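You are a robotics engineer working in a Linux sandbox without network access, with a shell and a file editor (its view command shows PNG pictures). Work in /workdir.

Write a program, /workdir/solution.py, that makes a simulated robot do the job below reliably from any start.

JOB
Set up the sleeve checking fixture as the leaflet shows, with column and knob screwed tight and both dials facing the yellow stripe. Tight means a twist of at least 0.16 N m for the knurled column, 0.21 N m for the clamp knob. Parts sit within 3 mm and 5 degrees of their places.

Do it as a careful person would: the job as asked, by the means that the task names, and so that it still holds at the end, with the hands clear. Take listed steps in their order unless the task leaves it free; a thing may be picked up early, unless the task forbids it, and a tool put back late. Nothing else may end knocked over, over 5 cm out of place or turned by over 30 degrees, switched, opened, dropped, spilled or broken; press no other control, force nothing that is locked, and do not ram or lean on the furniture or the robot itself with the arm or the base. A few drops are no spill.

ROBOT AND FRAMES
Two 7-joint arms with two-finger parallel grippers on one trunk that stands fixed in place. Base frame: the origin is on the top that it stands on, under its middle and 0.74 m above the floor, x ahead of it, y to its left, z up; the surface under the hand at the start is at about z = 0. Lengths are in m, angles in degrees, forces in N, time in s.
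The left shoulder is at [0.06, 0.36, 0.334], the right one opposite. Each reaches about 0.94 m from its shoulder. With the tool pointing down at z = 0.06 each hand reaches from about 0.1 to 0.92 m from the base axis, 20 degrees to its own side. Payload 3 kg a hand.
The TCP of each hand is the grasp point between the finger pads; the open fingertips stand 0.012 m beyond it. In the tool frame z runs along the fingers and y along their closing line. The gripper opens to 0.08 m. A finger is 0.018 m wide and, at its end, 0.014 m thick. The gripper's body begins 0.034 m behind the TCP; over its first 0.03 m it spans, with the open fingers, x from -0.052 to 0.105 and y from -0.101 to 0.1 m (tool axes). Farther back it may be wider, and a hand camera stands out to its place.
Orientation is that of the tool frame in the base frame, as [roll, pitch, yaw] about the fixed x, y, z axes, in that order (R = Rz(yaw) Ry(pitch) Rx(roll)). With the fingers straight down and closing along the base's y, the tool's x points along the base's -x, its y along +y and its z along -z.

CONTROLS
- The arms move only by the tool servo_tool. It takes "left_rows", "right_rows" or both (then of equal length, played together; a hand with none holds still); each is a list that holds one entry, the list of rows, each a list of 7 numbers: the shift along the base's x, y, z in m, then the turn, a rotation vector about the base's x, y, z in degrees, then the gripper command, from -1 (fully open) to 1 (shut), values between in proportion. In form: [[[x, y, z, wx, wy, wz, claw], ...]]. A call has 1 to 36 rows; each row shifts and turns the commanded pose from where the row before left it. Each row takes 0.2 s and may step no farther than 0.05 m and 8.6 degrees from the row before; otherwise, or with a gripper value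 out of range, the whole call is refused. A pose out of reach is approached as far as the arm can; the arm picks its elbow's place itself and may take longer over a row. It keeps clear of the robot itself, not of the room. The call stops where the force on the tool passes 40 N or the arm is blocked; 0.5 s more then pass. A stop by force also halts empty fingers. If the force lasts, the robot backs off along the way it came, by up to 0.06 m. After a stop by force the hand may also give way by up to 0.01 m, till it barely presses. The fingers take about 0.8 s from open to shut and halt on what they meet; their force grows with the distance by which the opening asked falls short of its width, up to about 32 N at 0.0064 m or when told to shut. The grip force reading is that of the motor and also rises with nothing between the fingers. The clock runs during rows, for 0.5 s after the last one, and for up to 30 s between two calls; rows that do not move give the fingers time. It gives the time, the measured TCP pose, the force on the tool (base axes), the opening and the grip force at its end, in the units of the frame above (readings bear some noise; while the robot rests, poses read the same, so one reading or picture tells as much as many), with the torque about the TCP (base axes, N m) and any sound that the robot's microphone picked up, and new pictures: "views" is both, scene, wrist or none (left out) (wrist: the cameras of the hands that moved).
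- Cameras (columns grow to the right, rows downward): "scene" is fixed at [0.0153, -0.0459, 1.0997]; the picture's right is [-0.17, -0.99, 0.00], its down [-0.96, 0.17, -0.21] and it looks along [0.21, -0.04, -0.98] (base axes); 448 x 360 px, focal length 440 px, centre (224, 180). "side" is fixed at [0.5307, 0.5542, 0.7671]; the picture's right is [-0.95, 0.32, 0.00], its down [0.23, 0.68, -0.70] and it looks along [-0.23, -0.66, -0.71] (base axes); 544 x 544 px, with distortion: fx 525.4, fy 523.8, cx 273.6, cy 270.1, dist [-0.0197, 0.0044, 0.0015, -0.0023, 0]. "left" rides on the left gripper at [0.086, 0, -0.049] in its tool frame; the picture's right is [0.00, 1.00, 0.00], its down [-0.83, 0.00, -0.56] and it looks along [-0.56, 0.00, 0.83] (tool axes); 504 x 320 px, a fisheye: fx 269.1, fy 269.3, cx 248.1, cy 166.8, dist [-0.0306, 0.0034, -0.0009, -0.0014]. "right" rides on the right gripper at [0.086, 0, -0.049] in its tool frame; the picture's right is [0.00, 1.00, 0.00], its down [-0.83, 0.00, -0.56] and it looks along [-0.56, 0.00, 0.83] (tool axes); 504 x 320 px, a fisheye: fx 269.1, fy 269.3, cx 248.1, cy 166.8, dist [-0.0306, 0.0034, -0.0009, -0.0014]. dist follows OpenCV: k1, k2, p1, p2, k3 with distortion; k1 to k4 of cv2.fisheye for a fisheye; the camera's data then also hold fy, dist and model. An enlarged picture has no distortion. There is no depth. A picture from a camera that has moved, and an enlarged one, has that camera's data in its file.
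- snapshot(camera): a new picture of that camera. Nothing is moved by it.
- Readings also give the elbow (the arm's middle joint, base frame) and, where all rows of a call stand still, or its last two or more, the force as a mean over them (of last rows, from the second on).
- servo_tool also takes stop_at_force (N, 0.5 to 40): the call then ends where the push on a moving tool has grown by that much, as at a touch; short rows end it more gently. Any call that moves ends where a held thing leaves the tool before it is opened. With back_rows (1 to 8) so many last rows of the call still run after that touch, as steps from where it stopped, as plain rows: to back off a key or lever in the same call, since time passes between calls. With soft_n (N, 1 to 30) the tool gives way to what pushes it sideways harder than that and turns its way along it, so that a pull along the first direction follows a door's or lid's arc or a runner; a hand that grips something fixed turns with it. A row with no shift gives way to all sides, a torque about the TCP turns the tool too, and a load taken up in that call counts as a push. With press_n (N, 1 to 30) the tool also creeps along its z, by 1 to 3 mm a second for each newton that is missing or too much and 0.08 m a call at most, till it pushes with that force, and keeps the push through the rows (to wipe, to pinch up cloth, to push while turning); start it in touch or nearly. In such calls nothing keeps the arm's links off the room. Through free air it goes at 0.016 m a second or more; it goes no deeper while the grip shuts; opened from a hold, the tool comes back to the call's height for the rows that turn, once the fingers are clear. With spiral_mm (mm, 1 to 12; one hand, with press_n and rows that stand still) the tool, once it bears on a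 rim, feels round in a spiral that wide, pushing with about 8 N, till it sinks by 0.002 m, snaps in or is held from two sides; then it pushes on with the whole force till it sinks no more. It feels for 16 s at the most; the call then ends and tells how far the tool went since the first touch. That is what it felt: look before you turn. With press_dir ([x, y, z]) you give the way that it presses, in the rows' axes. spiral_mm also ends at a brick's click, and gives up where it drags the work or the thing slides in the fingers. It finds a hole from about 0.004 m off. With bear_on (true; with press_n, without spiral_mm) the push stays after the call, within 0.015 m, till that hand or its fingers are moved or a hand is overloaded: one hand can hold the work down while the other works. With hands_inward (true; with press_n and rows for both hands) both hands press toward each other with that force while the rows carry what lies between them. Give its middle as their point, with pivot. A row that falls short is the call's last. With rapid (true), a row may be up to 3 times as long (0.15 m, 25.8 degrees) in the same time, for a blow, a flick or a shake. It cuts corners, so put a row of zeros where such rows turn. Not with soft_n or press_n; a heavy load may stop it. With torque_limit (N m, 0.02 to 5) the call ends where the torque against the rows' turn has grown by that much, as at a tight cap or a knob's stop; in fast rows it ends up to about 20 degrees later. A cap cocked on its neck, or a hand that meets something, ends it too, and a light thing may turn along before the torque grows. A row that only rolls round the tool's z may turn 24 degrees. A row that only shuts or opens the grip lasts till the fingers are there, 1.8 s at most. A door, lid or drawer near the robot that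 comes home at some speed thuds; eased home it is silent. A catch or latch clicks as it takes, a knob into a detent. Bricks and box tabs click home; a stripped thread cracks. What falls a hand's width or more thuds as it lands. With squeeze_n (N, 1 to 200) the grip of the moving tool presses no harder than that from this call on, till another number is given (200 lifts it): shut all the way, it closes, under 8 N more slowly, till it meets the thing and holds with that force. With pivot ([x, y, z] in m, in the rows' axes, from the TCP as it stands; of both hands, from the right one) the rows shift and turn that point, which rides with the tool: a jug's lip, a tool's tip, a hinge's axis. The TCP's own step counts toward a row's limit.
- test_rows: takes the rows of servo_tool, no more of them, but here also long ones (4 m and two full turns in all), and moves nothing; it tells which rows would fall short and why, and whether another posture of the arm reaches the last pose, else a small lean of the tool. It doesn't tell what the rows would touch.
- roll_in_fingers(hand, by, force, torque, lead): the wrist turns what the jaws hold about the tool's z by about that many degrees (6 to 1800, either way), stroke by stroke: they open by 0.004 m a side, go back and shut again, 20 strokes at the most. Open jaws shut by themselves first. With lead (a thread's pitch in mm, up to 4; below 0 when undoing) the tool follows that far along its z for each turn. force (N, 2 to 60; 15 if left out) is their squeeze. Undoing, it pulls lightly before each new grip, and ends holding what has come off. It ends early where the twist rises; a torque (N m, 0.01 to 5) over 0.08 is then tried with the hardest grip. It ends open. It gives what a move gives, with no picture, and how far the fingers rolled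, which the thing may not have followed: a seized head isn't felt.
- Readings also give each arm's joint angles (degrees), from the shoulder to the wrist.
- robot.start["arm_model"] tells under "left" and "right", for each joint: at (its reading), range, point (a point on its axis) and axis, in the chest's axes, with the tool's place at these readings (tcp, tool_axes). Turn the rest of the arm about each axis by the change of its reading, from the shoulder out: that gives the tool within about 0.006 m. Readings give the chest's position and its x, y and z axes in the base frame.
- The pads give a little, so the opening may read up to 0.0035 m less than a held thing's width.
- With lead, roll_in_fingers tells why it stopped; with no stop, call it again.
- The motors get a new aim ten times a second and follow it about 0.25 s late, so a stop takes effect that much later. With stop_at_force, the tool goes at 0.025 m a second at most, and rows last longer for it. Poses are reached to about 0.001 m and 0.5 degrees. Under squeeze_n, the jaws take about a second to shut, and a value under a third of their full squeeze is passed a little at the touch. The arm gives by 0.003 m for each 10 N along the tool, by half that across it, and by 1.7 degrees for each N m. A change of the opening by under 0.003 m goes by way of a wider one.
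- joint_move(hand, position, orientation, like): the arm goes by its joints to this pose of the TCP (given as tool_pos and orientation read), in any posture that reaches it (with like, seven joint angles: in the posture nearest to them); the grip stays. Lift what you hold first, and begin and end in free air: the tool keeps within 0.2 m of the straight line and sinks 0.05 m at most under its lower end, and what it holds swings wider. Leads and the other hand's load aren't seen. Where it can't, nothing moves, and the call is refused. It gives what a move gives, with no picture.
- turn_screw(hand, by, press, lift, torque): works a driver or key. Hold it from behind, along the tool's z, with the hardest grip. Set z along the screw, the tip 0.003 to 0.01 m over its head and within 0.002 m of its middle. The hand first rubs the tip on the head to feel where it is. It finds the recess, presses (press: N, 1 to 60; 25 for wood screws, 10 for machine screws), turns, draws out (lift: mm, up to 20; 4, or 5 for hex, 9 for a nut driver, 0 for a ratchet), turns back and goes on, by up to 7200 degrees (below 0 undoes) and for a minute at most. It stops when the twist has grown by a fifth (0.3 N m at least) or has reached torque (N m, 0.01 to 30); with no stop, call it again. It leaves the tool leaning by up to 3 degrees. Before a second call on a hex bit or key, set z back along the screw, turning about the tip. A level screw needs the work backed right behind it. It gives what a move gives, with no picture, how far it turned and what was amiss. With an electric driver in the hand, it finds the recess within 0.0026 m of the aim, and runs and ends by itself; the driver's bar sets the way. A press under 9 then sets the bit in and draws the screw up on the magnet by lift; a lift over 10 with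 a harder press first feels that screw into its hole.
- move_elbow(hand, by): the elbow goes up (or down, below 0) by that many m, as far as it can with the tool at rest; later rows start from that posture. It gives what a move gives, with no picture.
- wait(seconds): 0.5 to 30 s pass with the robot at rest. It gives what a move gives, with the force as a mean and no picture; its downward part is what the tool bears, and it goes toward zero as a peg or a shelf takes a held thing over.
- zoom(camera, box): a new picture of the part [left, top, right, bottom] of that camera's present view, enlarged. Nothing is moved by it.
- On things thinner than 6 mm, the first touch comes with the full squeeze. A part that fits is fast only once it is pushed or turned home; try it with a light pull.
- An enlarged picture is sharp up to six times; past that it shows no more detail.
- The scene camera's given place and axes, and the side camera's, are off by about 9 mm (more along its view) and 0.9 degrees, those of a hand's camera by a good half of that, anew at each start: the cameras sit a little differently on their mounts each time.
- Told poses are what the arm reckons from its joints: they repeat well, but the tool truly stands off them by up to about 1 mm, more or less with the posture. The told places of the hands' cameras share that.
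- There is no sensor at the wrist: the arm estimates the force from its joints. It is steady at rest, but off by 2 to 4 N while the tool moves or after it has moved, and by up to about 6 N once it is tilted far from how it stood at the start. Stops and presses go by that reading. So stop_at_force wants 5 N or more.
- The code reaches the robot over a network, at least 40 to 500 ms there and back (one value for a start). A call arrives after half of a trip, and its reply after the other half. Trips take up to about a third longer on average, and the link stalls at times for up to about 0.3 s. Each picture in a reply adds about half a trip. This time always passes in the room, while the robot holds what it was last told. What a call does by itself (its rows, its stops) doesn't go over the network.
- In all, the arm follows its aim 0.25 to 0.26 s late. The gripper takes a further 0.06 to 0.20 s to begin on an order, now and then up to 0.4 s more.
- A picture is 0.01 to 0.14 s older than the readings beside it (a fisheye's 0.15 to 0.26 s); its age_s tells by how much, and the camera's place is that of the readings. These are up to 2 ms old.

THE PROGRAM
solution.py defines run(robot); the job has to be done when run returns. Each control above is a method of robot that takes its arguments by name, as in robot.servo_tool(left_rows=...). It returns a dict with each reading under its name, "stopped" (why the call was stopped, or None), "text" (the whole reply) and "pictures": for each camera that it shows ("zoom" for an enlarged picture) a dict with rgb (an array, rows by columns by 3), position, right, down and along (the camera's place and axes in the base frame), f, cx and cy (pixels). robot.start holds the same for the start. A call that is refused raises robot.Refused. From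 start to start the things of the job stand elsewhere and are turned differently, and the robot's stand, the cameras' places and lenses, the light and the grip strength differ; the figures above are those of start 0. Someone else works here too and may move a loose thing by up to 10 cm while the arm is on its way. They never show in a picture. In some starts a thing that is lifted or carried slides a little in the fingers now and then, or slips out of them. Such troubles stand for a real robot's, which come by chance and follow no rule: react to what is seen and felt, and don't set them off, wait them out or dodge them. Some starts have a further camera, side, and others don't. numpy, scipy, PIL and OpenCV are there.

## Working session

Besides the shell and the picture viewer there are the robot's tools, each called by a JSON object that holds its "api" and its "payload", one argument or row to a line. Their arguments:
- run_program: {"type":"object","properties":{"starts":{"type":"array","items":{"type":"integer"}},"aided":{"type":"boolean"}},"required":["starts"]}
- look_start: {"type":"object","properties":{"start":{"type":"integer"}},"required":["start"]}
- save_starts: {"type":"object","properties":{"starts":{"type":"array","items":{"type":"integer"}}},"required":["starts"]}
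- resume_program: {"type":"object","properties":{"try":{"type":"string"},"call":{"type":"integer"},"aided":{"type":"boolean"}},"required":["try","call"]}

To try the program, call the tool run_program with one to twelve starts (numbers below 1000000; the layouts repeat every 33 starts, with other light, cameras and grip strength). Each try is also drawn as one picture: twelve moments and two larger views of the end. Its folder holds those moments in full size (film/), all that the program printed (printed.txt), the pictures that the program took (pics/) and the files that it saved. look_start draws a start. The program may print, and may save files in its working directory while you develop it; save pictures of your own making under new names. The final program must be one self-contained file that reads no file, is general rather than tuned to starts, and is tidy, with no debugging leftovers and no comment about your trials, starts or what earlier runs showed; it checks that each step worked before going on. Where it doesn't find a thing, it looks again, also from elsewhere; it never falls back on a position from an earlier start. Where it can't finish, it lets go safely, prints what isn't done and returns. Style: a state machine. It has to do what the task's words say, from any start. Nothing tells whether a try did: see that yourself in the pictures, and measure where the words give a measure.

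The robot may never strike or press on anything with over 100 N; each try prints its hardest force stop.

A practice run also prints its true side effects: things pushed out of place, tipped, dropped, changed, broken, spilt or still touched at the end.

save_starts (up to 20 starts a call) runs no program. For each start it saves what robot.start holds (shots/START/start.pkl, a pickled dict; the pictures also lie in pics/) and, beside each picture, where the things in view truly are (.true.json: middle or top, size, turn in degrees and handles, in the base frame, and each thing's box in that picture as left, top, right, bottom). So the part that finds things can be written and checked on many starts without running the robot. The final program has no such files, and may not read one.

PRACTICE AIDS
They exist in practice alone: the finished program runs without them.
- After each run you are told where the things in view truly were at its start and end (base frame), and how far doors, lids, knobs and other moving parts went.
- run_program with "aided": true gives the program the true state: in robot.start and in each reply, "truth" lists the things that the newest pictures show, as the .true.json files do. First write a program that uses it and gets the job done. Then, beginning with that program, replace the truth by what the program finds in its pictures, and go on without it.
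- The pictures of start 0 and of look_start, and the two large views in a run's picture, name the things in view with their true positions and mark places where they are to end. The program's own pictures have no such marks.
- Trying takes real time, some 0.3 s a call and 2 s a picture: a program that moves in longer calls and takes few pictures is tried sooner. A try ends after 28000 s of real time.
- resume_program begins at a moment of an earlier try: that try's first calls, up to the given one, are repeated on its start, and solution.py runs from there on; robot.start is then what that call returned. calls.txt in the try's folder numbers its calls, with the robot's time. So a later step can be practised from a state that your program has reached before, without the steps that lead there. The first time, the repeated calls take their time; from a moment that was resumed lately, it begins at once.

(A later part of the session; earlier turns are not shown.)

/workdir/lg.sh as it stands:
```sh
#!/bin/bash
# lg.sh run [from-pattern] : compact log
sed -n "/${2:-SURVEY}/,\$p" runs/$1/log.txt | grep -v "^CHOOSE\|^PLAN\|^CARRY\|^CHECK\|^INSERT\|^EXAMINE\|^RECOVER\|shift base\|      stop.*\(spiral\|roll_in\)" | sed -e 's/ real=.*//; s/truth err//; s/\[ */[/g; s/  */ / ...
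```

{"api": "run_program", "payload": {
  "starts": [132,136,138,139,144,148,151,153,157,159,161,164]
}}

```text
start 132: the program ran to its end; ended at 2001 s after 876 calls; force stops 0; side effects: none; picture: runs/040_start132/film.png
truly, at the start (base frame, m): rest button middle [0.171, -0.06, 0.012], turned -28.0 degrees; rest button middle [0.483, 0.202, 0.012], turned 168.0 degrees; rest button middle [0.565, 0.208, 0.012], turned -107.0 degrees; centring spigot middle [0.187, -0.004, 0.017], turned -80.0 degrees; guide pillar middle [0.308, 0.283, 0.05], turned -97.0 degrees; master sleeve middle [0.067, -0.219, 0.015], turned 56.0 degrees; gauge bridge middle [0.227, -0.458, 0.017], turned -139.0 degrees; thick washer middle [0.453, -0.473, 0.012], turned -103.0 degrees; stem bush middle [0.461, 0.078, 0.01], turned -121.0 degrees; dial gauge middle [0.196, -0.144, 0.009], turned 12.0 degrees; stem bush middle [0.231, -0.071, 0.01], turned -106.0 degrees; dial gauge middle [0.405, -0.554, 0.009], turned -85.0 degrees; knurled column middle [0.24, -0.213, 0.045], turned -146.0 degrees; clamp knob middle [0.565, -0.294, 0.01], turned -63.0 degrees; fixture leaflet middle [0.611, -0.036, 0.133], turned -90.0 degrees; gauge parts board middle [0.345, -0.375, 0.024], turned -90.0 degrees
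truly, at the end (base frame, m): rest button middle [0.312, -0.08, 0.021], turned 66.0 degrees; rest button middle [0.354, -0.055, 0.021], turned -29.0 degrees; rest button middle [0.354, -0.104, 0.021], turned 104.0 degrees; centring spigot middle [0.34, -0.08, 0.026], turned -65.0 degrees; guide pillar middle [0.34, -0.156, 0.053], turned 83.0 degrees; master sleeve middle [0.34, -0.079, 0.048], turned -5.0 degrees; gauge bridge middle [0.34, -0.08, 0.086], turned 90.0 degrees; thick washer middle [0.34, -0.003, 0.096], turned 60.0 degrees; stem bush middle [0.34, -0.106, 0.091], turned 120.0 degrees; dial gauge middle [0.34, -0.053, 0.11], turned -90.0 degrees; stem bush middle [0.34, -0.053, 0.091], turned 166.0 degrees; dial gauge middle [0.34, -0.106, 0.11], turned -90.0 degrees; knurled column middle [0.34, -0.004, 0.067], turned 169.0 degrees; clamp knob middle [0.34, -0.004, 0.11], turned -17.0 degrees
The fixture is set up.

start 136: the program ran to its end; ended at 2021 s after 1148 calls; force stops 0; side effects: none; picture: runs/040_start136/film.png
truly, at the start (base frame, m): rest button middle [0.476, 0.204, 0.012], turned 136.0 degrees; rest button middle [0.45, 0.052, 0.012], turned -84.0 degrees; rest button middle [0.119, 0.254, 0.012], turned 59.0 degrees; centring spigot middle [0.477, -0.123, 0.017], turned -147.0 degrees; guide pillar middle [0.325, 0.183, 0.05], turned -98.0 degrees; master sleeve middle [0.543, -0.44, 0.015], turned -95.0 degrees; gauge bridge middle [0.185, -0.207, 0.01], turned -61.0 degrees; thick washer middle [0.315, -0.257, 0.01], turned 54.0 degrees; stem bush middle [0.492, 0.253, 0.01], turned -86.0 degrees; dial gauge middle [0.375, -0.405, 0.017], turned -161.0 degrees; stem bush middle [0.215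, -0.019, 0.01], turned 169.0 degrees; dial gauge middle [0.272, -0.494, 0.017], turned 7.0 degrees; knurled column middle [0.173, -0.583, 0.045], turned 65.0 degrees; clamp knob middle [0.422, -0.311, 0.018], turned -71.0 degrees; fixture leaflet middle [0.614, -0.13, 0.133], turned -90.0 degrees; gauge parts board middle [0.327, -0.414, 0.024], turned -91.0 degrees
truly, at the end (base frame, m): rest button middle [0.461, 0.096, 0.007], turned 16.0 degrees; rest button middle [0.441, 0.378, 0.012], turned 113.0 degrees; rest button middle [0.119, 0.254, 0.012], turned 59.0 degrees; centring spigot middle [0.477, -0.123, 0.017], turned -147.0 degrees; guide pillar middle [0.325, 0.183, 0.05], turned -98.0 degrees; master sleeve middle [0.543, -0.44, 0.015], turned -95.0 degrees; gauge bridge middle [0.185, -0.207, 0.01], turned -61.0 degrees; thick washer middle [0.315, -0.257, 0.01], turned 54.0 degrees; stem bush middle [0.492, 0.253, 0.01], turned -86.0 degrees; dial gauge middle [0.375, -0.405, 0.017], turned -161.0 degrees; stem bush middle [0.215, -0.019, 0.01], turned 169.0 degrees; dial gauge middle [0.272, -0.494, 0.017], turned 7.0 degrees; knurled column middle [0.173, -0.583, 0.045], turned 65.0 degrees; clamp knob middle [0.422, -0.311, 0.018], turned -71.0 degrees; gauge parts board middle [0.327, -0.414, 0.024], turned -91.0 degrees
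Not done: button, button, button, spigot, column, pillar, sleeve, bridge, washer, knob, bush, bush, dial, dial (the button could not be put in its place).

start 138: the program ran to its end; ended at 2145 s after 1024 calls; force stops 0; side effects: none; picture: runs/040_start138/film.png
truly, at the start (base frame, m): rest button middle [0.204, 0.296, 0.012], turned -120.0 degrees; rest button middle [0.233, 0.385, 0.012], turned 101.0 degrees; rest button middle [0.254, 0.034, 0.012], turned -80.0 degrees; centring spigot middle [0.315, 0.5, 0.019], turned -180.0 degrees; guide pillar middle [0.397, 0.418, 0.05], turned -90.0 degrees; master sleeve middle [0.382, -0.117, 0.02], turned 43.0 degrees; gauge bridge middle [0.422, -0.358, 0.014], turned -35.0 degrees; thick washer middle [0.3, -0.186, 0.012], turned 60.0 degrees; stem bush middle [0.459, 0.111, 0.01], turned 112.0 degrees; dial gauge middle [0.455, -0.084, 0.009], turned -50.0 degrees; stem bush middle [0.427, 0.217, 0.01], turned 66.0 degrees; dial gauge middle [0.396, -0.246, 0.017], turned -40.0 degrees; knurled column middle [0.198, -0.037, 0.045], turned 95.0 degrees; clamp knob middle [0.099, -0.215, 0.01], turned 107.0 degrees; fixture leaflet middle [0.614, 0.07, 0.133], turned -90.0 degrees; pin block middle [0.392, 0.368, 0.01], turned -90.0 degrees
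truly, at the end (base frame, m): rest button middle [0.312, 0.07, 0.021], turned 0.0 degrees; rest button middle [0.354, 0.094, 0.021], turned -172.0 degrees; rest button middle [0.354, 0.046, 0.021], turned -36.0 degrees; centring spigot middle [0.34, 0.07, 0.026], turned -83.0 degrees; guide pillar middle [0.34, -0.006, 0.053], turned 60.0 degrees; master sleeve middle [0.34, 0.07, 0.048], turned -56.0 degrees; gauge bridge middle [0.34, 0.07, 0.086], turned 90.0 degrees; thick washer middle [0.34, 0.147, 0.096], turned -166.0 degrees; stem bush middle [0.34, 0.097, 0.091], turned -172.0 degrees; dial gauge middle [0.34, 0.097, 0.11], turned -90.0 degrees; stem bush middle [0.341, 0.044, 0.091], turned -53.0 degrees; dial gauge middle [0.341, 0.044, 0.11], turned -90.0 degrees; knurled column middle [0.34, 0.146, 0.067], turned 141.0 degrees; clamp knob middle [0.34, 0.146, 0.11], turned -19.0 degrees
The fixture is set up.

start 139: the program ran to its end; ended at 1880 s after 1016 calls; force stops 0; side effects: none; picture: runs/040_start139/film.png
truly, at the start (base frame, m): rest button middle [0.26, 0.293, 0.007], turned -89.0 degrees; rest button middle [0.434, 0.201, 0.012], turned -151.0 degrees; rest button middle [0.171, 0.408, 0.012], turned 28.0 degrees; centring spigot middle [0.446, 0.115, 0.017], turned 37.0 degrees; guide pillar middle [0.345, 0.5, 0.05], turned -90.0 degrees; master sleeve middle [0.423, -0.009, 0.023], turned -112.0 degrees; gauge bridge middle [0.205, -0.088, 0.006], turned -89.0 degrees; thick washer middle [0.525, -0.206, 0.004], turned 66.0 degrees; stem bush middle [0.526, 0.422, 0.01], turned 10.0 degrees; dial gauge middle [0.395, -0.179, 0.024], turned 93.0 degrees; stem bush middle [0.474, 0.254, 0.01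], turned -18.0 degrees; dial gauge middle [0.253, -0.297, 0.009], turned -101.0 degrees; knurled column middle [0.555, -0.121, 0.045], turned 133.0 degrees; clamp knob middle [0.418, -0.302, 0.01], turned 38.0 degrees; fixture leaflet middle [0.614, 0.17, 0.133], turned -90.0 degrees; pin block middle [0.34, 0.45, 0.01], turned -90.0 degrees
truly, at the end (base frame, m): rest button middle [0.354, 0.146, 0.021], turned -9.0 degrees; rest button middle [0.312, 0.17, 0.021], turned -120.0 degrees; rest button middle [0.354, 0.195, 0.021], turned -47.0 degrees; centring spigot middle [0.34, 0.17, 0.026], turned -159.0 degrees; guide pillar middle [0.34, 0.094, 0.053], turned -165.0 degrees; master sleeve middle [0.34, 0.17, 0.048], turned -97.0 degrees; gauge bridge middle [0.34, 0.17, 0.086], turned 90.0 degrees; thick washer middle [0.34, 0.246, 0.096], turned -86.0 degrees; stem bush middle [0.34, 0.144, 0.091], turned 174.0 degrees; dial gauge middle [0.34, 0.197, 0.11], turned -90.0 degrees; stem bush middle [0.34, 0.197, 0.091], turned 99.0 degrees; dial gauge middle [0.34, 0.144, 0.11], turned -90.0 degrees; knurled column middle [0.34, 0.246, 0.067], turned 178.0 degrees; clamp knob middle [0.34, 0.246, 0.11], turned 165.0 degrees; pin block middle [0.34, 0.45, 0.01], turned -90.0 degrees
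The fixture is set up.

start 144: the program ran to its end; ended at 1813 s after 916 calls; force stops 0; side effects: none; picture: runs/040_start144/film.png
truly, at the start (base frame, m): rest button middle [0.469, 0.064, 0.012], turned 95.0 degrees; rest button middle [0.211, 0.244, 0.012], turned -78.0 degrees; rest button middle [0.429, -0.112, 0.012], turned -157.0 degrees; centring spigot middle [0.548, 0.241, 0.017], turned 67.0 degrees; guide pillar middle [0.345, 0.25, 0.05], turned -90.0 degrees; master sleeve middle [0.452, -0.211, 0.015], turned 156.0 degrees; gauge bridge middle [0.19, -0.183, 0.006], turned -132.0 degrees; thick washer middle [0.473, -0.442, 0.009], turned -53.0 degrees; stem bush middle [0.224, 0.14, 0.01], turned -88.0 degrees; dial gauge middle [0.412, -0.465, 0.024], turned -97.0 degrees; stem bush middle [0.241, -0.05, 0.01], turned -32.0 degrees; dial gauge middle [0.276, -0.542, 0.009], turned -21.0 degrees; knurled column middle [0.19, 0.036, 0.045], turned 1.0 degrees; clamp knob middle [0.329, -0.369, 0.018], turned 135.0 degrees; fixture leaflet middle [0.602, -0.134, 0.133], turned -90.0 degrees; gauge parts board middle [0.345, -0.375, 0.024], turned -90.0 degrees
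truly, at the end (base frame, m): rest button middle [0.354, -0.056, 0.021], turned 79.0 degrees; rest button middle [0.354, -0.104, 0.021], turned 57.0 degrees; rest button middle [0.312, -0.08, 0.021], turned 99.0 degrees; centring spigot middle [0.34, -0.079, 0.027], turned 66.0 degrees; guide pillar middle [0.34, -0.156, 0.053], turned 23.0 degrees; master sleeve middle [0.34, -0.079, 0.048], turned 51.0 degrees; gauge bridge middle [0.34, -0.08, 0.086], turned -90.0 degrees; thick washer middle [0.341, -0.004, 0.096], turned 114.0 degrees; stem bush middle [0.34, -0.106, 0.091], turned 96.0 degrees; dial gauge middle [0.341, -0.053, 0.11], turned -91.0 degrees; stem bush middle [0.34, -0.053, 0.091], turned -120.0 degrees; dial gauge middle [0.34, -0.106, 0.11], turned -90.0 degrees; knurled column middle [0.34, -0.004, 0.067], turned 168.0 degrees; clamp knob middle [0.34, -0.004, 0.11], turned -162.0 degrees
The fixture is set up.

start 148: the program ran to its end; ended at 2027 s after 937 calls; force stops 0; side effects: none; picture: runs/040_start148/film.png
truly, at the start (base frame, m): rest button middle [0.527, 0.494, 0.012], turned 122.0 degrees; rest button middle [0.471, 0.385, 0.012], turned 122.0 degrees; rest button middle [0.206, 0.371, 0.012], turned -167.0 degrees; centring spigot middle [0.2, 0.543, 0.017], turned -111.0 degrees; guide pillar middle [0.345, 0.5, 0.05], turned -90.0 degrees; master sleeve middle [0.346, -0.303, 0.015], turned 94.0 degrees; gauge bridge middle [0.198, 0.194, 0.006], turned 100.0 degrees; thick washer middle [0.084, -0.082, 0.004], turned -73.0 degrees; stem bush middle [0.464, 0.3, 0.01], turned 171.0 degrees; dial gauge middle [0.447, 0.063, 0.009], turned 16.0 degrees; stem bush middle [0.272, 0.323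, 0.01], turned -12.0 degrees; dial gauge middle [0.381, -0.271, 0.011], turned 38.0 degrees; knurled column middle [0.464, -0.039, 0.053], turned 25.0 degrees; clamp knob middle [0.583, -0.18, 0.01], turned -138.0 degrees; fixture leaflet middle [0.614, 0.17, 0.133], turned -90.0 degrees; pin block middle [0.34, 0.45, 0.01], turned -90.0 degrees
truly, at the end (base frame, m): rest button middle [0.354, 0.146, 0.021], turned -29.0 degrees; rest button middle [0.354, 0.194, 0.021], turned 62.0 degrees; rest button middle [0.312, 0.17, 0.021], turned -108.0 degrees; centring spigot middle [0.34, 0.17, 0.026], turned 129.0 degrees; guide pillar middle [0.34, 0.094, 0.053], turned -165.0 degrees; master sleeve middle [0.34, 0.171, 0.048], turned 49.0 degrees; gauge bridge middle [0.34, 0.17, 0.086], turned -90.0 degrees; thick washer middle [0.34, 0.246, 0.096], turned -74.0 degrees; stem bush middle [0.34, 0.144, 0.091], turned 0.0 degrees; dial gauge middle [0.34, 0.197, 0.11], turned -90.0 degrees; stem bush middle [0.34, 0.197, 0.091], turned 140.0 degrees; dial gauge middle [0.34, 0.144, 0.11], turned -90.0 degrees; knurled column middle [0.34, 0.246, 0.067], turned 100.0 degrees; clamp knob middle [0.34, 0.246, 0.11], turned -120.0 degrees; pin block middle [0.34, 0.45, 0.01], turned -90.0 degrees
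The fixture is set up.

start 151: the program ran to its end; ended at 1921 s after 890 calls; force stops 0; side effects: none; picture: runs/040_start151/film.png
truly, at the start (base frame, m): rest button middle [0.184, 0.245, 0.012], turned 137.0 degrees; rest button middle [0.212, 0.149, 0.012], turned 142.0 degrees; rest button middle [0.495, 0.225, 0.012], turned -53.0 degrees; centring spigot middle [0.201, -0.033, 0.017], turned -111.0 degrees; guide pillar middle [0.347, 0.289, 0.05], turned -95.0 degrees; master sleeve middle [0.37, -0.241, 0.021], turned 40.0 degrees; gauge bridge middle [0.176, -0.129, 0.006], turned -153.0 degrees; thick washer middle [0.284, -0.311, 0.012], turned 97.0 degrees; stem bush middle [0.214, 0.079, 0.01], turned -70.0 degrees; dial gauge middle [0.341, -0.328, 0.017], turned -158.0 degrees; stem bush middle [0.452, 0.049, 0.01], turned -30.0 degrees; dial gauge middle [0.33, -0.525, 0.009], turned -84.0 degrees; knurled column middle [0.497, -0.288, 0.045], turned -85.0 degrees; clamp knob middle [0.18, -0.415, 0.018], turned -132.0 degrees; fixture leaflet middle [0.614, -0.03, 0.133], turned -90.0 degrees; gauge parts board middle [0.303, -0.357, 0.024], turned -107.0 degrees
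truly, at the end (base frame, m): rest button middle [0.354, -0.054, 0.021], turned -103.0 degrees; rest button middle [0.312, -0.03, 0.021], turned -128.0 degrees; rest button middle [0.354, -0.005, 0.021], turned 172.0 degrees; centring spigot middle [0.34, -0.03, 0.026], turned -96.0 degrees; guide pillar middle [0.34, -0.106, 0.053], turned 71.0 degrees; master sleeve middle [0.341, -0.03, 0.048], turned -108.0 degrees; gauge bridge middle [0.34, -0.029, 0.086], turned -90.0 degrees; thick washer middle [0.34, 0.047, 0.096], turned -55.0 degrees; stem bush middle [0.34, -0.056, 0.091], turned -7.0 degrees; dial gauge middle [0.34, -0.003, 0.11], turned -90.0 degrees; stem bush middle [0.34, -0.003, 0.091], turned -167.0 degrees; dial gauge middle [0.34, -0.056, 0.11], turned -90.0 degrees; knurled column middle [0.34, 0.046, 0.067], turned -70.0 degrees; clamp knob middle [0.34, 0.046, 0.11], turned 23.0 degrees
The fixture is set up.

start 153: the program ran to its end; ended at 5902 s after 3282 calls; force stops 0; side effects: none; picture: runs/040_start153/film.png
truly, at the start (base frame, m): rest button middle [0.456, 0.112, 0.012], turned 77.0 degrees; rest button middle [0.374, 0.241, 0.012], turned 38.0 degrees; rest button middle [0.254, 0.056, 0.012], turned -158.0 degrees; centring spigot middle [0.228, 0.106, 0.017], turned -148.0 degrees; guide pillar middle [0.386, 0.434, 0.05], turned -106.0 degrees; master sleeve middle [0.462, -0.035, 0.015], turned 25.0 degrees; gauge bridge middle [0.183, -0.214, 0.015], turned 45.0 degrees; thick washer middle [0.44, -0.378, 0.004], turned 51.0 degrees; stem bush middle [0.425, 0.192, 0.01], turned 117.0 degrees; dial gauge middle [0.473, 0.037, 0.009], turned 93.0 degrees; stem bush middle [0.14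, 0.129, 0.01], turned -137.0 degrees; dial gauge middle [0.364, -0.133, 0.017], turned -36.0 degrees; knurled column middle [0.582, -0.185, 0.045], turned 26.0 degrees; clamp knob middle [0.243, -0.005, 0.01], turned 1.0 degrees; fixture leaflet middle [0.615, 0.07, 0.133], turned -90.0 degrees; pin block middle [0.367, 0.387, 0.01], turned -106.0 degrees
truly, at the end (base frame, m): rest button middle [0.312, 0.07, 0.021], turned -174.0 degrees; rest button middle [0.541, -0.442, 0.012], turned 30.0 degrees; rest button middle [0.461, 0.12, 0.012], turned -118.0 degrees; centring spigot middle [0.228, 0.106, 0.017], turned -148.0 degrees; guide pillar middle [0.386, 0.434, 0.05], turned -106.0 degrees; master sleeve middle [0.462, -0.035, 0.015], turned 25.0 degrees; gauge bridge middle [0.183, -0.214, 0.015], turned 45.0 degrees; thick washer middle [0.44, -0.378, 0.004], turned 51.0 degrees; stem bush middle [0.425, 0.192, 0.01], turned 117.0 degrees; dial gauge middle [0.473, 0.037, 0.009], turned 93.0 degrees; stem bush middle [0.141, 0.13, 0.01], turned -136.0 degrees; dial gauge middle [0.364, -0.133, 0.017], turned -36.0 degrees; knurled column middle [0.582, -0.185, 0.045], turned 26.0 degrees; clamp knob middle [0.243, -0.005, 0.01], turned 1.0 degrees
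Not done: button, button, spigot, column, pillar, sleeve, bridge, washer, knob, bush, bush, dial, dial (the button could not be put in its place).

start 157: the program ran to its end; ended at 1654 s after 884 calls; force stops 0; side effects: none; picture: runs/040_start157/film.png
truly, at the start (base frame, m): rest button middle [0.222, 0.547, 0.012], turned 109.0 degrees; rest button middle [0.422, 0.181, 0.012], turned -43.0 degrees; rest button middle [0.531, 0.422, 0.012], turned -165.0 degrees; centring spigot middle [0.452, 0.277, 0.017], turned -75.0 degrees; guide pillar middle [0.36, 0.483, 0.05], turned -83.0 degrees; master sleeve middle [0.446, 0.104, 0.015], turned 103.0 degrees; gauge bridge middle [0.167, -0.043, 0.016], turned -61.0 degrees; thick washer middle [0.322, -0.236, 0.012], turned 63.0 degrees; stem bush middle [0.216, 0.622, 0.01], turned -174.0 degrees; dial gauge middle [0.243, 0.136, 0.009], turned -126.0 degrees; stem bush middle [0.193, 0.267, 0.01], turned -162.0 degrees; dial gauge middle [0.422, -0.236, 0.017], turned 106.0 degrees; knurled column middle [0.318, 0.007, 0.045], turned -46.0 degrees; clamp knob middle [0.536, -0.168, 0.01], turned -100.0 degrees; fixture leaflet middle [0.612, 0.141, 0.133], turned -89.0 degrees; pin block middle [0.361, 0.433, 0.01], turned -83.0 degrees
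truly, at the end (base frame, m): rest button middle [0.354, 0.146, 0.021], turned 34.0 degrees; rest button middle [0.312, 0.17, 0.021], turned 167.0 degrees; rest button middle [0.354, 0.194, 0.021], turned 29.0 degrees; centring spigot middle [0.34, 0.17, 0.026], turned 135.0 degrees; guide pillar middle [0.34, 0.094, 0.053], turned 156.0 degrees; master sleeve middle [0.34, 0.17, 0.048], turned 118.0 degrees; gauge bridge middle [0.34, 0.171, 0.086], turned -90.0 degrees; thick washer middle [0.34, 0.246, 0.096], turned 64.0 degrees; stem bush middle [0.34, 0.144, 0.091], turned 79.0 degrees; dial gauge middle [0.34, 0.197, 0.11], turned -90.0 degrees; stem bush middle [0.34, 0.197, 0.091], turned 156.0 degrees; dial gauge middle [0.34, 0.144, 0.11], turned -90.0 degrees; knurled column middle [0.34, 0.246, 0.067], turned -137.0 degrees; clamp knob middle [0.34, 0.246, 0.11], turned -90.0 degrees; pin block middle [0.361, 0.433, 0.01], turned -83.0 degrees
The fixture is set up.

start 159: the program ran to its end; ended at 956 s after 528 calls; force stops 0; side effects: none; picture: runs/040_start159/film.png
truly, at the start (base frame, m): rest button middle [0.48, 0.391, 0.012], turned -42.0 degrees; rest button middle [0.458, 0.297, 0.012], turned 148.0 degrees; rest button middle [0.193, 0.055, 0.012], turned 112.0 degrees; centring spigot middle [0.325, 0.434, 0.019], turned 170.0 degrees; guide pillar middle [0.332, 0.352, 0.05], turned -101.0 degrees; master sleeve middle [0.34, -0.202, 0.023], turned -103.0 degrees; gauge bridge middle [0.218, -0.306, 0.014], turned -152.0 degrees; thick washer middle [0.479, -0.423, 0.004], turned 25.0 degrees; stem bush middle [0.519, 0.318, 0.01], turned -123.0 degrees; dial gauge middle [0.423, 0.124, 0.016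], turned 121.0 degrees; stem bush middle [0.159, 0.443, 0.01], turned 176.0 degrees; dial gauge middle [0.172, -0.226, 0.009], turned 19.0 degrees; knurled column middle [0.232, 0.1, 0.045], turned 151.0 degrees; clamp knob middle [0.27, -0.452, 0.01], turned 48.0 degrees; fixture leaflet middle [0.594, 0.029, 0.133], turned -94.0 degrees; pin block middle [0.318, 0.303, 0.01], turned -101.0 degrees
truly, at the end (base frame, m): rest button middle [0.354, -0.004, 0.021], turned 63.0 degrees; rest button middle [0.354, 0.044, 0.021], turned -136.0 degrees; rest button middle [0.312, 0.02, 0.021], turned -143.0 degrees; centring spigot middle [0.34, 0.02, 0.026], turned -83.0 degrees; guide pillar middle [0.34, -0.056, 0.053], turned -161.0 degrees; master sleeve middle [0.34, 0.02, 0.048], turned -13.0 degrees; gauge bridge middle [0.341, -0.001, 0.097], turned 90.0 degrees; thick washer middle [0.479, -0.423, 0.004], turned 25.0 degrees; stem bush middle [0.519, 0.318, 0.01], turned -123.0 degrees; dial gauge middle [0.423, 0.124, 0.016], turned 121.0 degrees; stem bush middle [0.159, 0.443, 0.01], turned 176.0 degrees; dial gauge middle [0.172, -0.226, 0.009], turned 19.0 degrees; knurled column middle [0.34, 0.096, 0.067], turned -119.0 degrees; clamp knob middle [0.27, -0.452, 0.01], turned 48.0 degrees
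Not done: bridge, washer, knob, bush, bush, dial, dial (the left hand was held up: stopped in row 1 (left hand): the force on the tool changed by as much as was asked; the commanded pose now lies on the row's line, as far along as the tool got).

start 161: the program ran to its end; ended at 1791 s after 909 calls; force stops 0; side effects: none; picture: runs/040_start161/film.png
truly, at the start (base frame, m): rest button middle [0.131, 0.124, 0.012], turned -151.0 degrees; rest button middle [0.198, -0.029, 0.012], turned 161.0 degrees; rest button middle [0.247, 0.008, 0.012], turned -171.0 degrees; centring spigot middle [0.155, 0.208, 0.017], turned -82.0 degrees; guide pillar middle [0.403, 0.384, 0.05], turned -86.0 degrees; master sleeve middle [0.46, -0.127, 0.019], turned 105.0 degrees; gauge bridge middle [0.262, -0.29, 0.014], turned 8.0 degrees; thick washer middle [0.455, -0.44, 0.004], turned -170.0 degrees; stem bush middle [0.18, 0.385, 0.01], turned -72.0 degrees; dial gauge middle [0.425, 0.089, 0.009], turned 9.0 degrees; stem bush middle [0.294, 0.198, 0.01], turned -84.0 degrees; dial gauge middle [0.245, -0.368, 0.017], turned 72.0 degrees; knurled column middle [0.16, 0.016, 0.045], turned 100.0 degrees; clamp knob middle [0.311, -0.118, 0.013], turned -7.0 degrees; fixture leaflet middle [0.617, 0.048, 0.133], turned -89.0 degrees; gauge parts board middle [0.345, -0.275, 0.024], turned -90.0 degrees
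truly, at the end (base frame, m): rest button middle [0.354, -0.004, 0.021], turned 90.0 degrees; rest button middle [0.354, 0.044, 0.021], turned -22.0 degrees; rest button middle [0.312, 0.02, 0.021], turned -166.0 degrees; centring spigot middle [0.34, 0.02, 0.026], turned -141.0 degrees; guide pillar middle [0.34, -0.056, 0.053], turned -131.0 degrees; master sleeve middle [0.34, 0.02, 0.048], turned -93.0 degrees; gauge bridge middle [0.339, 0.02, 0.086], turned -90.0 degrees; thick washer middle [0.34, 0.096, 0.096], turned 143.0 degrees; stem bush middle [0.34, -0.007, 0.091], turned -141.0 degrees; dial gauge middle [0.34, 0.046, 0.11], turned -90.0 degrees; stem bush middle [0.34, 0.046, 0.091], turned -144.0 degrees; dial gauge middle [0.34, -0.007, 0.11], turned -90.0 degrees; knurled column middle [0.34, 0.096, 0.067], turned 39.0 degrees; clamp knob middle [0.34, 0.096, 0.11], turned -164.0 degrees
The fixture is set up.

start 164: the program ran to its end; ended at 2424 s after 1074 calls; force stops 0; side effects: none; picture: runs/040_start164/film.png
truly, at the start (base frame, m): rest button middle [0.208, 0.295, 0.007], turned -89.0 degrees; rest button middle [0.2, 0.152, 0.012], turned 104.0 degrees; rest button middle [0.166, -0.017, 0.012], turned 131.0 degrees; centring spigot middle [0.36, 0.374, 0.017], turned 168.0 degrees; guide pillar middle [0.331, 0.29, 0.05], turned -90.0 degrees; master sleeve middle [0.415, -0.164, 0.018], turned -38.0 degrees; gauge bridge middle [0.378, -0.497, 0.006], turned -18.0 degrees; thick washer middle [0.463, -0.317, 0.012], turned -7.0 degrees; stem bush middle [0.455, 0.175, 0.01], turned 6.0 degrees; dial gauge middle [0.181, -0.441, 0.016], turned -78.0 degrees; stem bush middle [0.433, -0.013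, 0.01], turned 98.0 degrees; dial gauge middle [0.275, -0.242, 0.025], turned 115.0 degrees; knurled column middle [0.211, 0.023, 0.045], turned 106.0 degrees; clamp knob middle [0.173, -0.359, 0.01], turned 38.0 degrees; fixture leaflet middle [0.603, -0.052, 0.133], turned -91.0 degrees; gauge parts board middle [0.345, -0.325, 0.024], turned -90.0 degrees
truly, at the end (base frame, m): rest button middle [0.354, -0.006, 0.021], turned 35.0 degrees; rest button middle [0.354, -0.054, 0.021], turned -17.0 degrees; rest button middle [0.312, -0.03, 0.021], turned -62.0 degrees; centring spigot middle [0.34, -0.03, 0.026], turned -87.0 degrees; guide pillar middle [0.34, -0.106, 0.053], turned -164.0 degrees; master sleeve middle [0.339, -0.029, 0.048], turned 59.0 degrees; gauge bridge middle [0.34, -0.03, 0.086], turned 90.0 degrees; thick washer middle [0.34, 0.046, 0.096], turned -100.0 degrees; stem bush middle [0.339, -0.056, 0.091], turned -144.0 degrees; dial gauge middle [0.339, -0.056, 0.11], turned -90.0 degrees; stem bush middle [0.34, -0.003, 0.091], turned -9.0 degrees; dial gauge middle [0.34, -0.004, 0.11], turned -90.0 degrees; knurled column middle [0.34, 0.046, 0.067], turned 124.0 degrees; clamp knob middle [0.34, 0.046, 0.11], turned -8.0 degrees
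The fixture is set up.
```

```bash
cd /workdir; ./lg.sh 040_start136 | cut -c1-200 | head -120
```

```text
SURVEY None t=0
sightings [4, 1, 1, 1, 4, 1, 1, 1]
calibrated 5.64 [-0.0, -5.3, 6.1, -1.1, 2.4, -1.0, 0.8, -1.2, 1.7, 4.8, -1.3, 1.5, -7.4, -9.6, 19.1, -0.8, 1.2, 0.4] [[1.9, -2.6, 0.6], [2.6, 7.9, -2.9], [-2.6, 0.2, -1.5
large [('base', [0.3381, -0.1387, -0.0]), ('parts board', [0.3325, -0.415, -0.0]), ('pin block', [0.3077, 0.1323, 0.0]), ('leaflet', [0.6122, -0.1245, 0.0])]
 candidate washer 0.77 [0.321 -0.255 0.005] 
 examine washer 0.48 [0.321 -0.255 0.005] -> [0.3154 -0.2524 0.0114] tilt 1 [35, 36] [35, 36] False 
 candidate column 0.76 [0.174 -0.586 0.042] 
 examine column 0.57 [0.174 -0.586 0.042] -> [0.1748 -0.5854 0.0417] tilt 1 [37, 38] [37, 38] False 
 candidate bridge 0.68 [0.192 -0.204 0.006] 
 examine bridge 0.59 [0.192 -0.204 0.006] -> [0.179 -0.2054 0.0101] tilt 2 [39, 40] [39, 40] False 
 candidate button 0.66 [0.113 0.252 0.01 ] 
 examine button 0.73 [0.113 0.252 0.01 ] -> [0.1184 0.2585 0.0162] tilt 2 [41, 42] [41, 42] False 
 candidate button 0.64 [0.447 0.059 0.01 ] 
 examine button 0.71 [0.447 0.059 0.01 ] -> [0.4498 0.0553 0.0146] tilt 1 [43, 44] [43, 44] False 
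 candidate sleeve 0.63 [0.545 -0.434 0.007] 
 examine sleeve 0.51 [0.545 -0.434 0.007] -> [0.5448 -0.4369 0.0155] tilt 1 [45, 46] [45, 46] False 
 candidate pillar 0.49 [0.073 -0.46 0.045] 
 examine pillar 0.2 [0.073 -0.46 0.045] -> [0.0381 -0.4306 0.0415] tilt 8 [47, 48] [47, 48] False 
 candidate pillar 0.46 [0.318 0.185 0.072] 
 examine pillar 0.58 [0.318 0.185 0.072] -> [0.3249 0.1851 0.0521] tilt 0 [49, 50] [49, 50] False 
 candidate bush 0.44 [0.209 -0.014 0.004] 
 examine bush 0.62 [0.209 -0.014 0.004] -> [0.2149 -0.0168 0.0115] tilt 3 [51, 52] [51, 52] False 
 candidate knob 0.43 [0.426 -0.306 0.021] 
 examine knob 0.53 [0.426 -0.306 0.021] -> [0.4237 -0.308 0.02 ] tilt 1 [53, 54] [53, 54] False 
 candidate dial 0.43 [0.379 -0.403 0.019] 
 examine dial 0.5 [0.379 -0.403 0.019] -> [0.374 -0.4062 0.0182] tilt 85 [55, 56, 57, 58] [57, 58] False 
 candidate dial 0.41 [0.275 -0.496 0.01 ] 
 examine dial 0.48 [0.275 -0.496 0.01 ] -> [0.2753 -0.4915 0.0192] tilt 92 [59, 60, 61, 62] [59, 62] False 
 candidate bush 0.41 [0.495 0.252 0.005] 
 examine bush 0.65 [0.495 0.252 0.005] -> [0.4907 0.2562 0.0119] tilt 1 [63, 64] [63, 64] False 
 candidate spigot 0.41 [0.48 -0.116 0.014] 
 examine spigot 0.62 [0.48 -0.116 0.014] -> [0.4786 -0.12 0.0181] tilt 1 [65, 66] [65, 66] False 
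 candidate button 0.37 [0.298 -0.113 0.039] 
 examine button 0.12 [0.298 -0.113 0.039] -> [0.2964 -0.113 0.0382] tilt 19 [67, 68] [67, 68] False 
 candidate button 0.36 [0.476 0.198 0.003] 
 examine button 0.76 [0.476 0.198 0.003] -> [0.4772 0.2063 0.0148] tilt 2 [69, 70] [69, 70] False 
 examine button 0.71 [0.45 0.055 0.015] -> [0.4514 0.0537 0.0151] tilt 1 [71, 72] [71, 72] False 
TAKE button t=419
 plan left tilt 0 cost 2.0 open 8.0 to_seat True pad [0. 0. 27.5] leave [0.3101 -0.1385 0.0365]
 shift button [0.3 0.5 0.2] 0.01 73
 examine button 0.45 [0.477 0.206 0.015] -> [0.4738 0.196 0.0078] tilt 1 [74, 75, 76, 77] [74, 75] False 
TAKE button t=455
 plan left tilt 0 cost 1.3 open 8.0 to_seat True pad [0. 0. 27.5] leave [0.3101 -0.1385 0.0365]
 shift button [-1. 1. -0.5] 0.44 78
 closed 12.9 [-1.3 -0.1 -0.4]
 exc left joint_move the button slipped out of the fingers
 !! CARRY the button slipped out of the fingers
 examine button 0.72 [0.118 0.258 0.016] -> [0.1182 0.2591 0.016 ] tilt 1 [79, 80] [79, 80] False 
TAKE button t=500
 plan left tilt 54 cost 16.6 open 8.0 to_seat True pad [-21.5 0. 20.7] leave [0.306 -0.1384 0.0385]
 shift button [-3.9 -5.1 -0.1] 0.03 81
 examine button 0.77 [0.451 0.054 0.015] -> [0.4525 0.0555 0.0115] tilt 1 [82, 83, 84, 85] [84, 85] False 
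TAKE button t=550
 plan left tilt 0 cost 2.0 open 8.0 to_seat True pad [0. 0. 27.5] leave [0.3101 -0.1385 0.0365]
 shift button [-0.3 0.8 0.1] 0.01 86
 examine button 0.72 [0.118 0.259 0.016] -> [0.1186 0.2592 0.0164] tilt 1 [87, 88] [87, 88] False 
TAKE button t=578
 plan right tilt -42 cost 15.4 open 8.0 to_seat True pad [18.9 0. 23.5] leave [0.3118 -0.1381 0.0391]
 shift button [-1.1 -1.2 -2.3] 0.2 89
 examine button 0.72 [0.453 0.055 0.012] -> [0.4508 0.0522 0.0148] tilt 2 [90, 91] [90, 91] False 
TAKE button t=609
 plan left tilt 0 cost 2.0 open 8.0 to_seat True pad [0. 0. 27.5] leave [0.3101 -0.1385 0.0365]
 shift button [2.9 1.9 -1.1] 0.42 92
 closed 12.9 [-0.9 -0.9 -0.1]
 hold button [0. 0. 0.] [0. 0. 0.] 0.3 93 12.9 tilt 0.1 
 hold button [0. 0. 0.] [0. 0. 0.] 0.3 94 12.9 tilt 0.2 
 down 16.1 drop 0.0 True [0.1 -0.5] [-1.8 0.7 0.8]
 spiral 15.9 [0.4 1. ]
 hold button [0. 0. 0.] [0. 0. 0.] 0.3 95 12.9 tilt 0.1 
 beside 1.0 0.1
 hold button [0. 0. 0.] [0. 0. 0.] 0.3 96 12.9 tilt 0.1 
 hold button [0. 0. 0.] [0. 0. 0.] 0.3 97 12.9 tilt 0.0 
 hold button [0. 0. 0.] [0. 0. 0.] 0.3 98 12.9 tilt 0.0 
 down 15.4 drop 0.0 True [-0.2 -0.5] [-0.3 0.8 -0.7]
 spiral 15.2 [0.1 0.9]
 hold button [0. 0. 0.] [0. 0. 0.] 0.3 99 12.9 tilt 0.4 
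 beside 0.6 0.4
 hold button [0. 0. 0.] [0. 0. 0.] 0.3 100 12.9 tilt 0.2 
 hold button [0. 0. 0.] [0. 0. 0.] 0.3 101 12.9 tilt 0.2 
 hold button [0. 0. 0.] [0. 0. 0.] 0.3 102 12.9 tilt 0.1 
 down 15.7 drop 0.0 True [0.2 0.1] [-1.6 -0.1 0.4]
 spiral 15.5 [-0.4 0.3]
 hold button [0. 0. 0.] [0. 0. 0.] 0.3 103 12.9 tilt 0.4 
 beside 1.6 0.4
 !! INSERT the button does not go in
 hold button [0. 0. 0.] [0. 0. 0.] 0.3 104 12.9 tilt 0.2 
SET_DOWN button t=746
 examine button 0.72 [0.119 0.259 0.016] -> [0.1189 0.2591 0.0161] tilt 1 [105, 106] [105, 106] False 
TAKE button t=772
 plan right tilt 60 cost 20.4 open 8.0 to_seat True pad [-22.5 0. 19.1] leave [0.3065 -0.1347 0.038 ]
 shift button [-0.8 -3.9 -0.6] 0.23 107
 examine button 0.46 [0.48 0.4 0.014] -> [0.4877 0.3992 0.0093] tilt 0 [108, 109, 110, 111] [110, 111] False 
TAKE button t=820
 plan left tilt 0 cost 1.3 open 8.0 to_seat True pad [0. 0. 27.5] leave [0.3101 -0.1385 0.0365]
 shift button [-0.7 -0.5 -0.2] 0.56 112
 closed 12.9 [-1.9 -0.5 -1.4]
 hold button [0. 0. 0.] [0. 0. 0.] 0.3 113 12.9 tilt 0.1 
 hold button [0. 0. 0.] [0. 0. 0.] 0.3 114 12.9 tilt 0.3 
 down 9.4 drop 0.0 True [0.6 -0.4] [0.6 -0.1 -0.4]
 spiral 9.4 [-0.2 -0.2]
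 hold button [0. 0. 0.] [0. 0. 0.] 0.3 115 12.9 tilt 0.3 
 beside 0.7 0.3
 hold button [0. 0. 0.] [0. 0. 0.] 0.3 116 12.9 tilt 0.3 
 hold button [0. 0. 0.] [0. 0. 0.] 0.3 117 12.9 tilt 0.1 
 hold button [0. 0. 0.] [0. 0. 0.] 0.3 118 12.9 tilt 0.4 
 down 9.4 drop 0.0 True [-0.2 -0.4] [0.4 0.8 0.9]
 spiral 9.1 [-0.1 0. ]
 hold button [0. 0. 0.] [0. 0. 0.] 0.3 119 12.9 tilt 0.4 
 beside 0.2 0.4
 hold button [0. 0. 0.] [0. 0. 0.] 0.3 120 12.9 tilt 0.2 
 hold button [0. 0. 0.] [0. 0. 0.] 0.3 121 12.9 tilt 0.1 
 hold button [0. 0. 0.] [0. 0. 0.] 0.3 122 12.9 tilt 0.3 
 down 8.9 drop 0.0 True [-0.1 -0.6] [-2.1 -0.2 0.2]
 spiral 8.6 [1.6 -0.1]
 hold button [0. 0. 0.] [0. 0. 0.] 0.3 123 12.9 tilt 0.6 
 beside 1.6 0.6
 !! INSERT the button does not go in
 hold button [0. 0. 0.] [0. 0. 0.] 0.3 124 12.9 tilt 0.2 
SET_DOWN button t=970
 examine button 0.47 [0.44 0.38 0.01] -> [0.4367 0.3828 0.0083] tilt 1 [125, 126, 127, 128] [127, 128] False 
```

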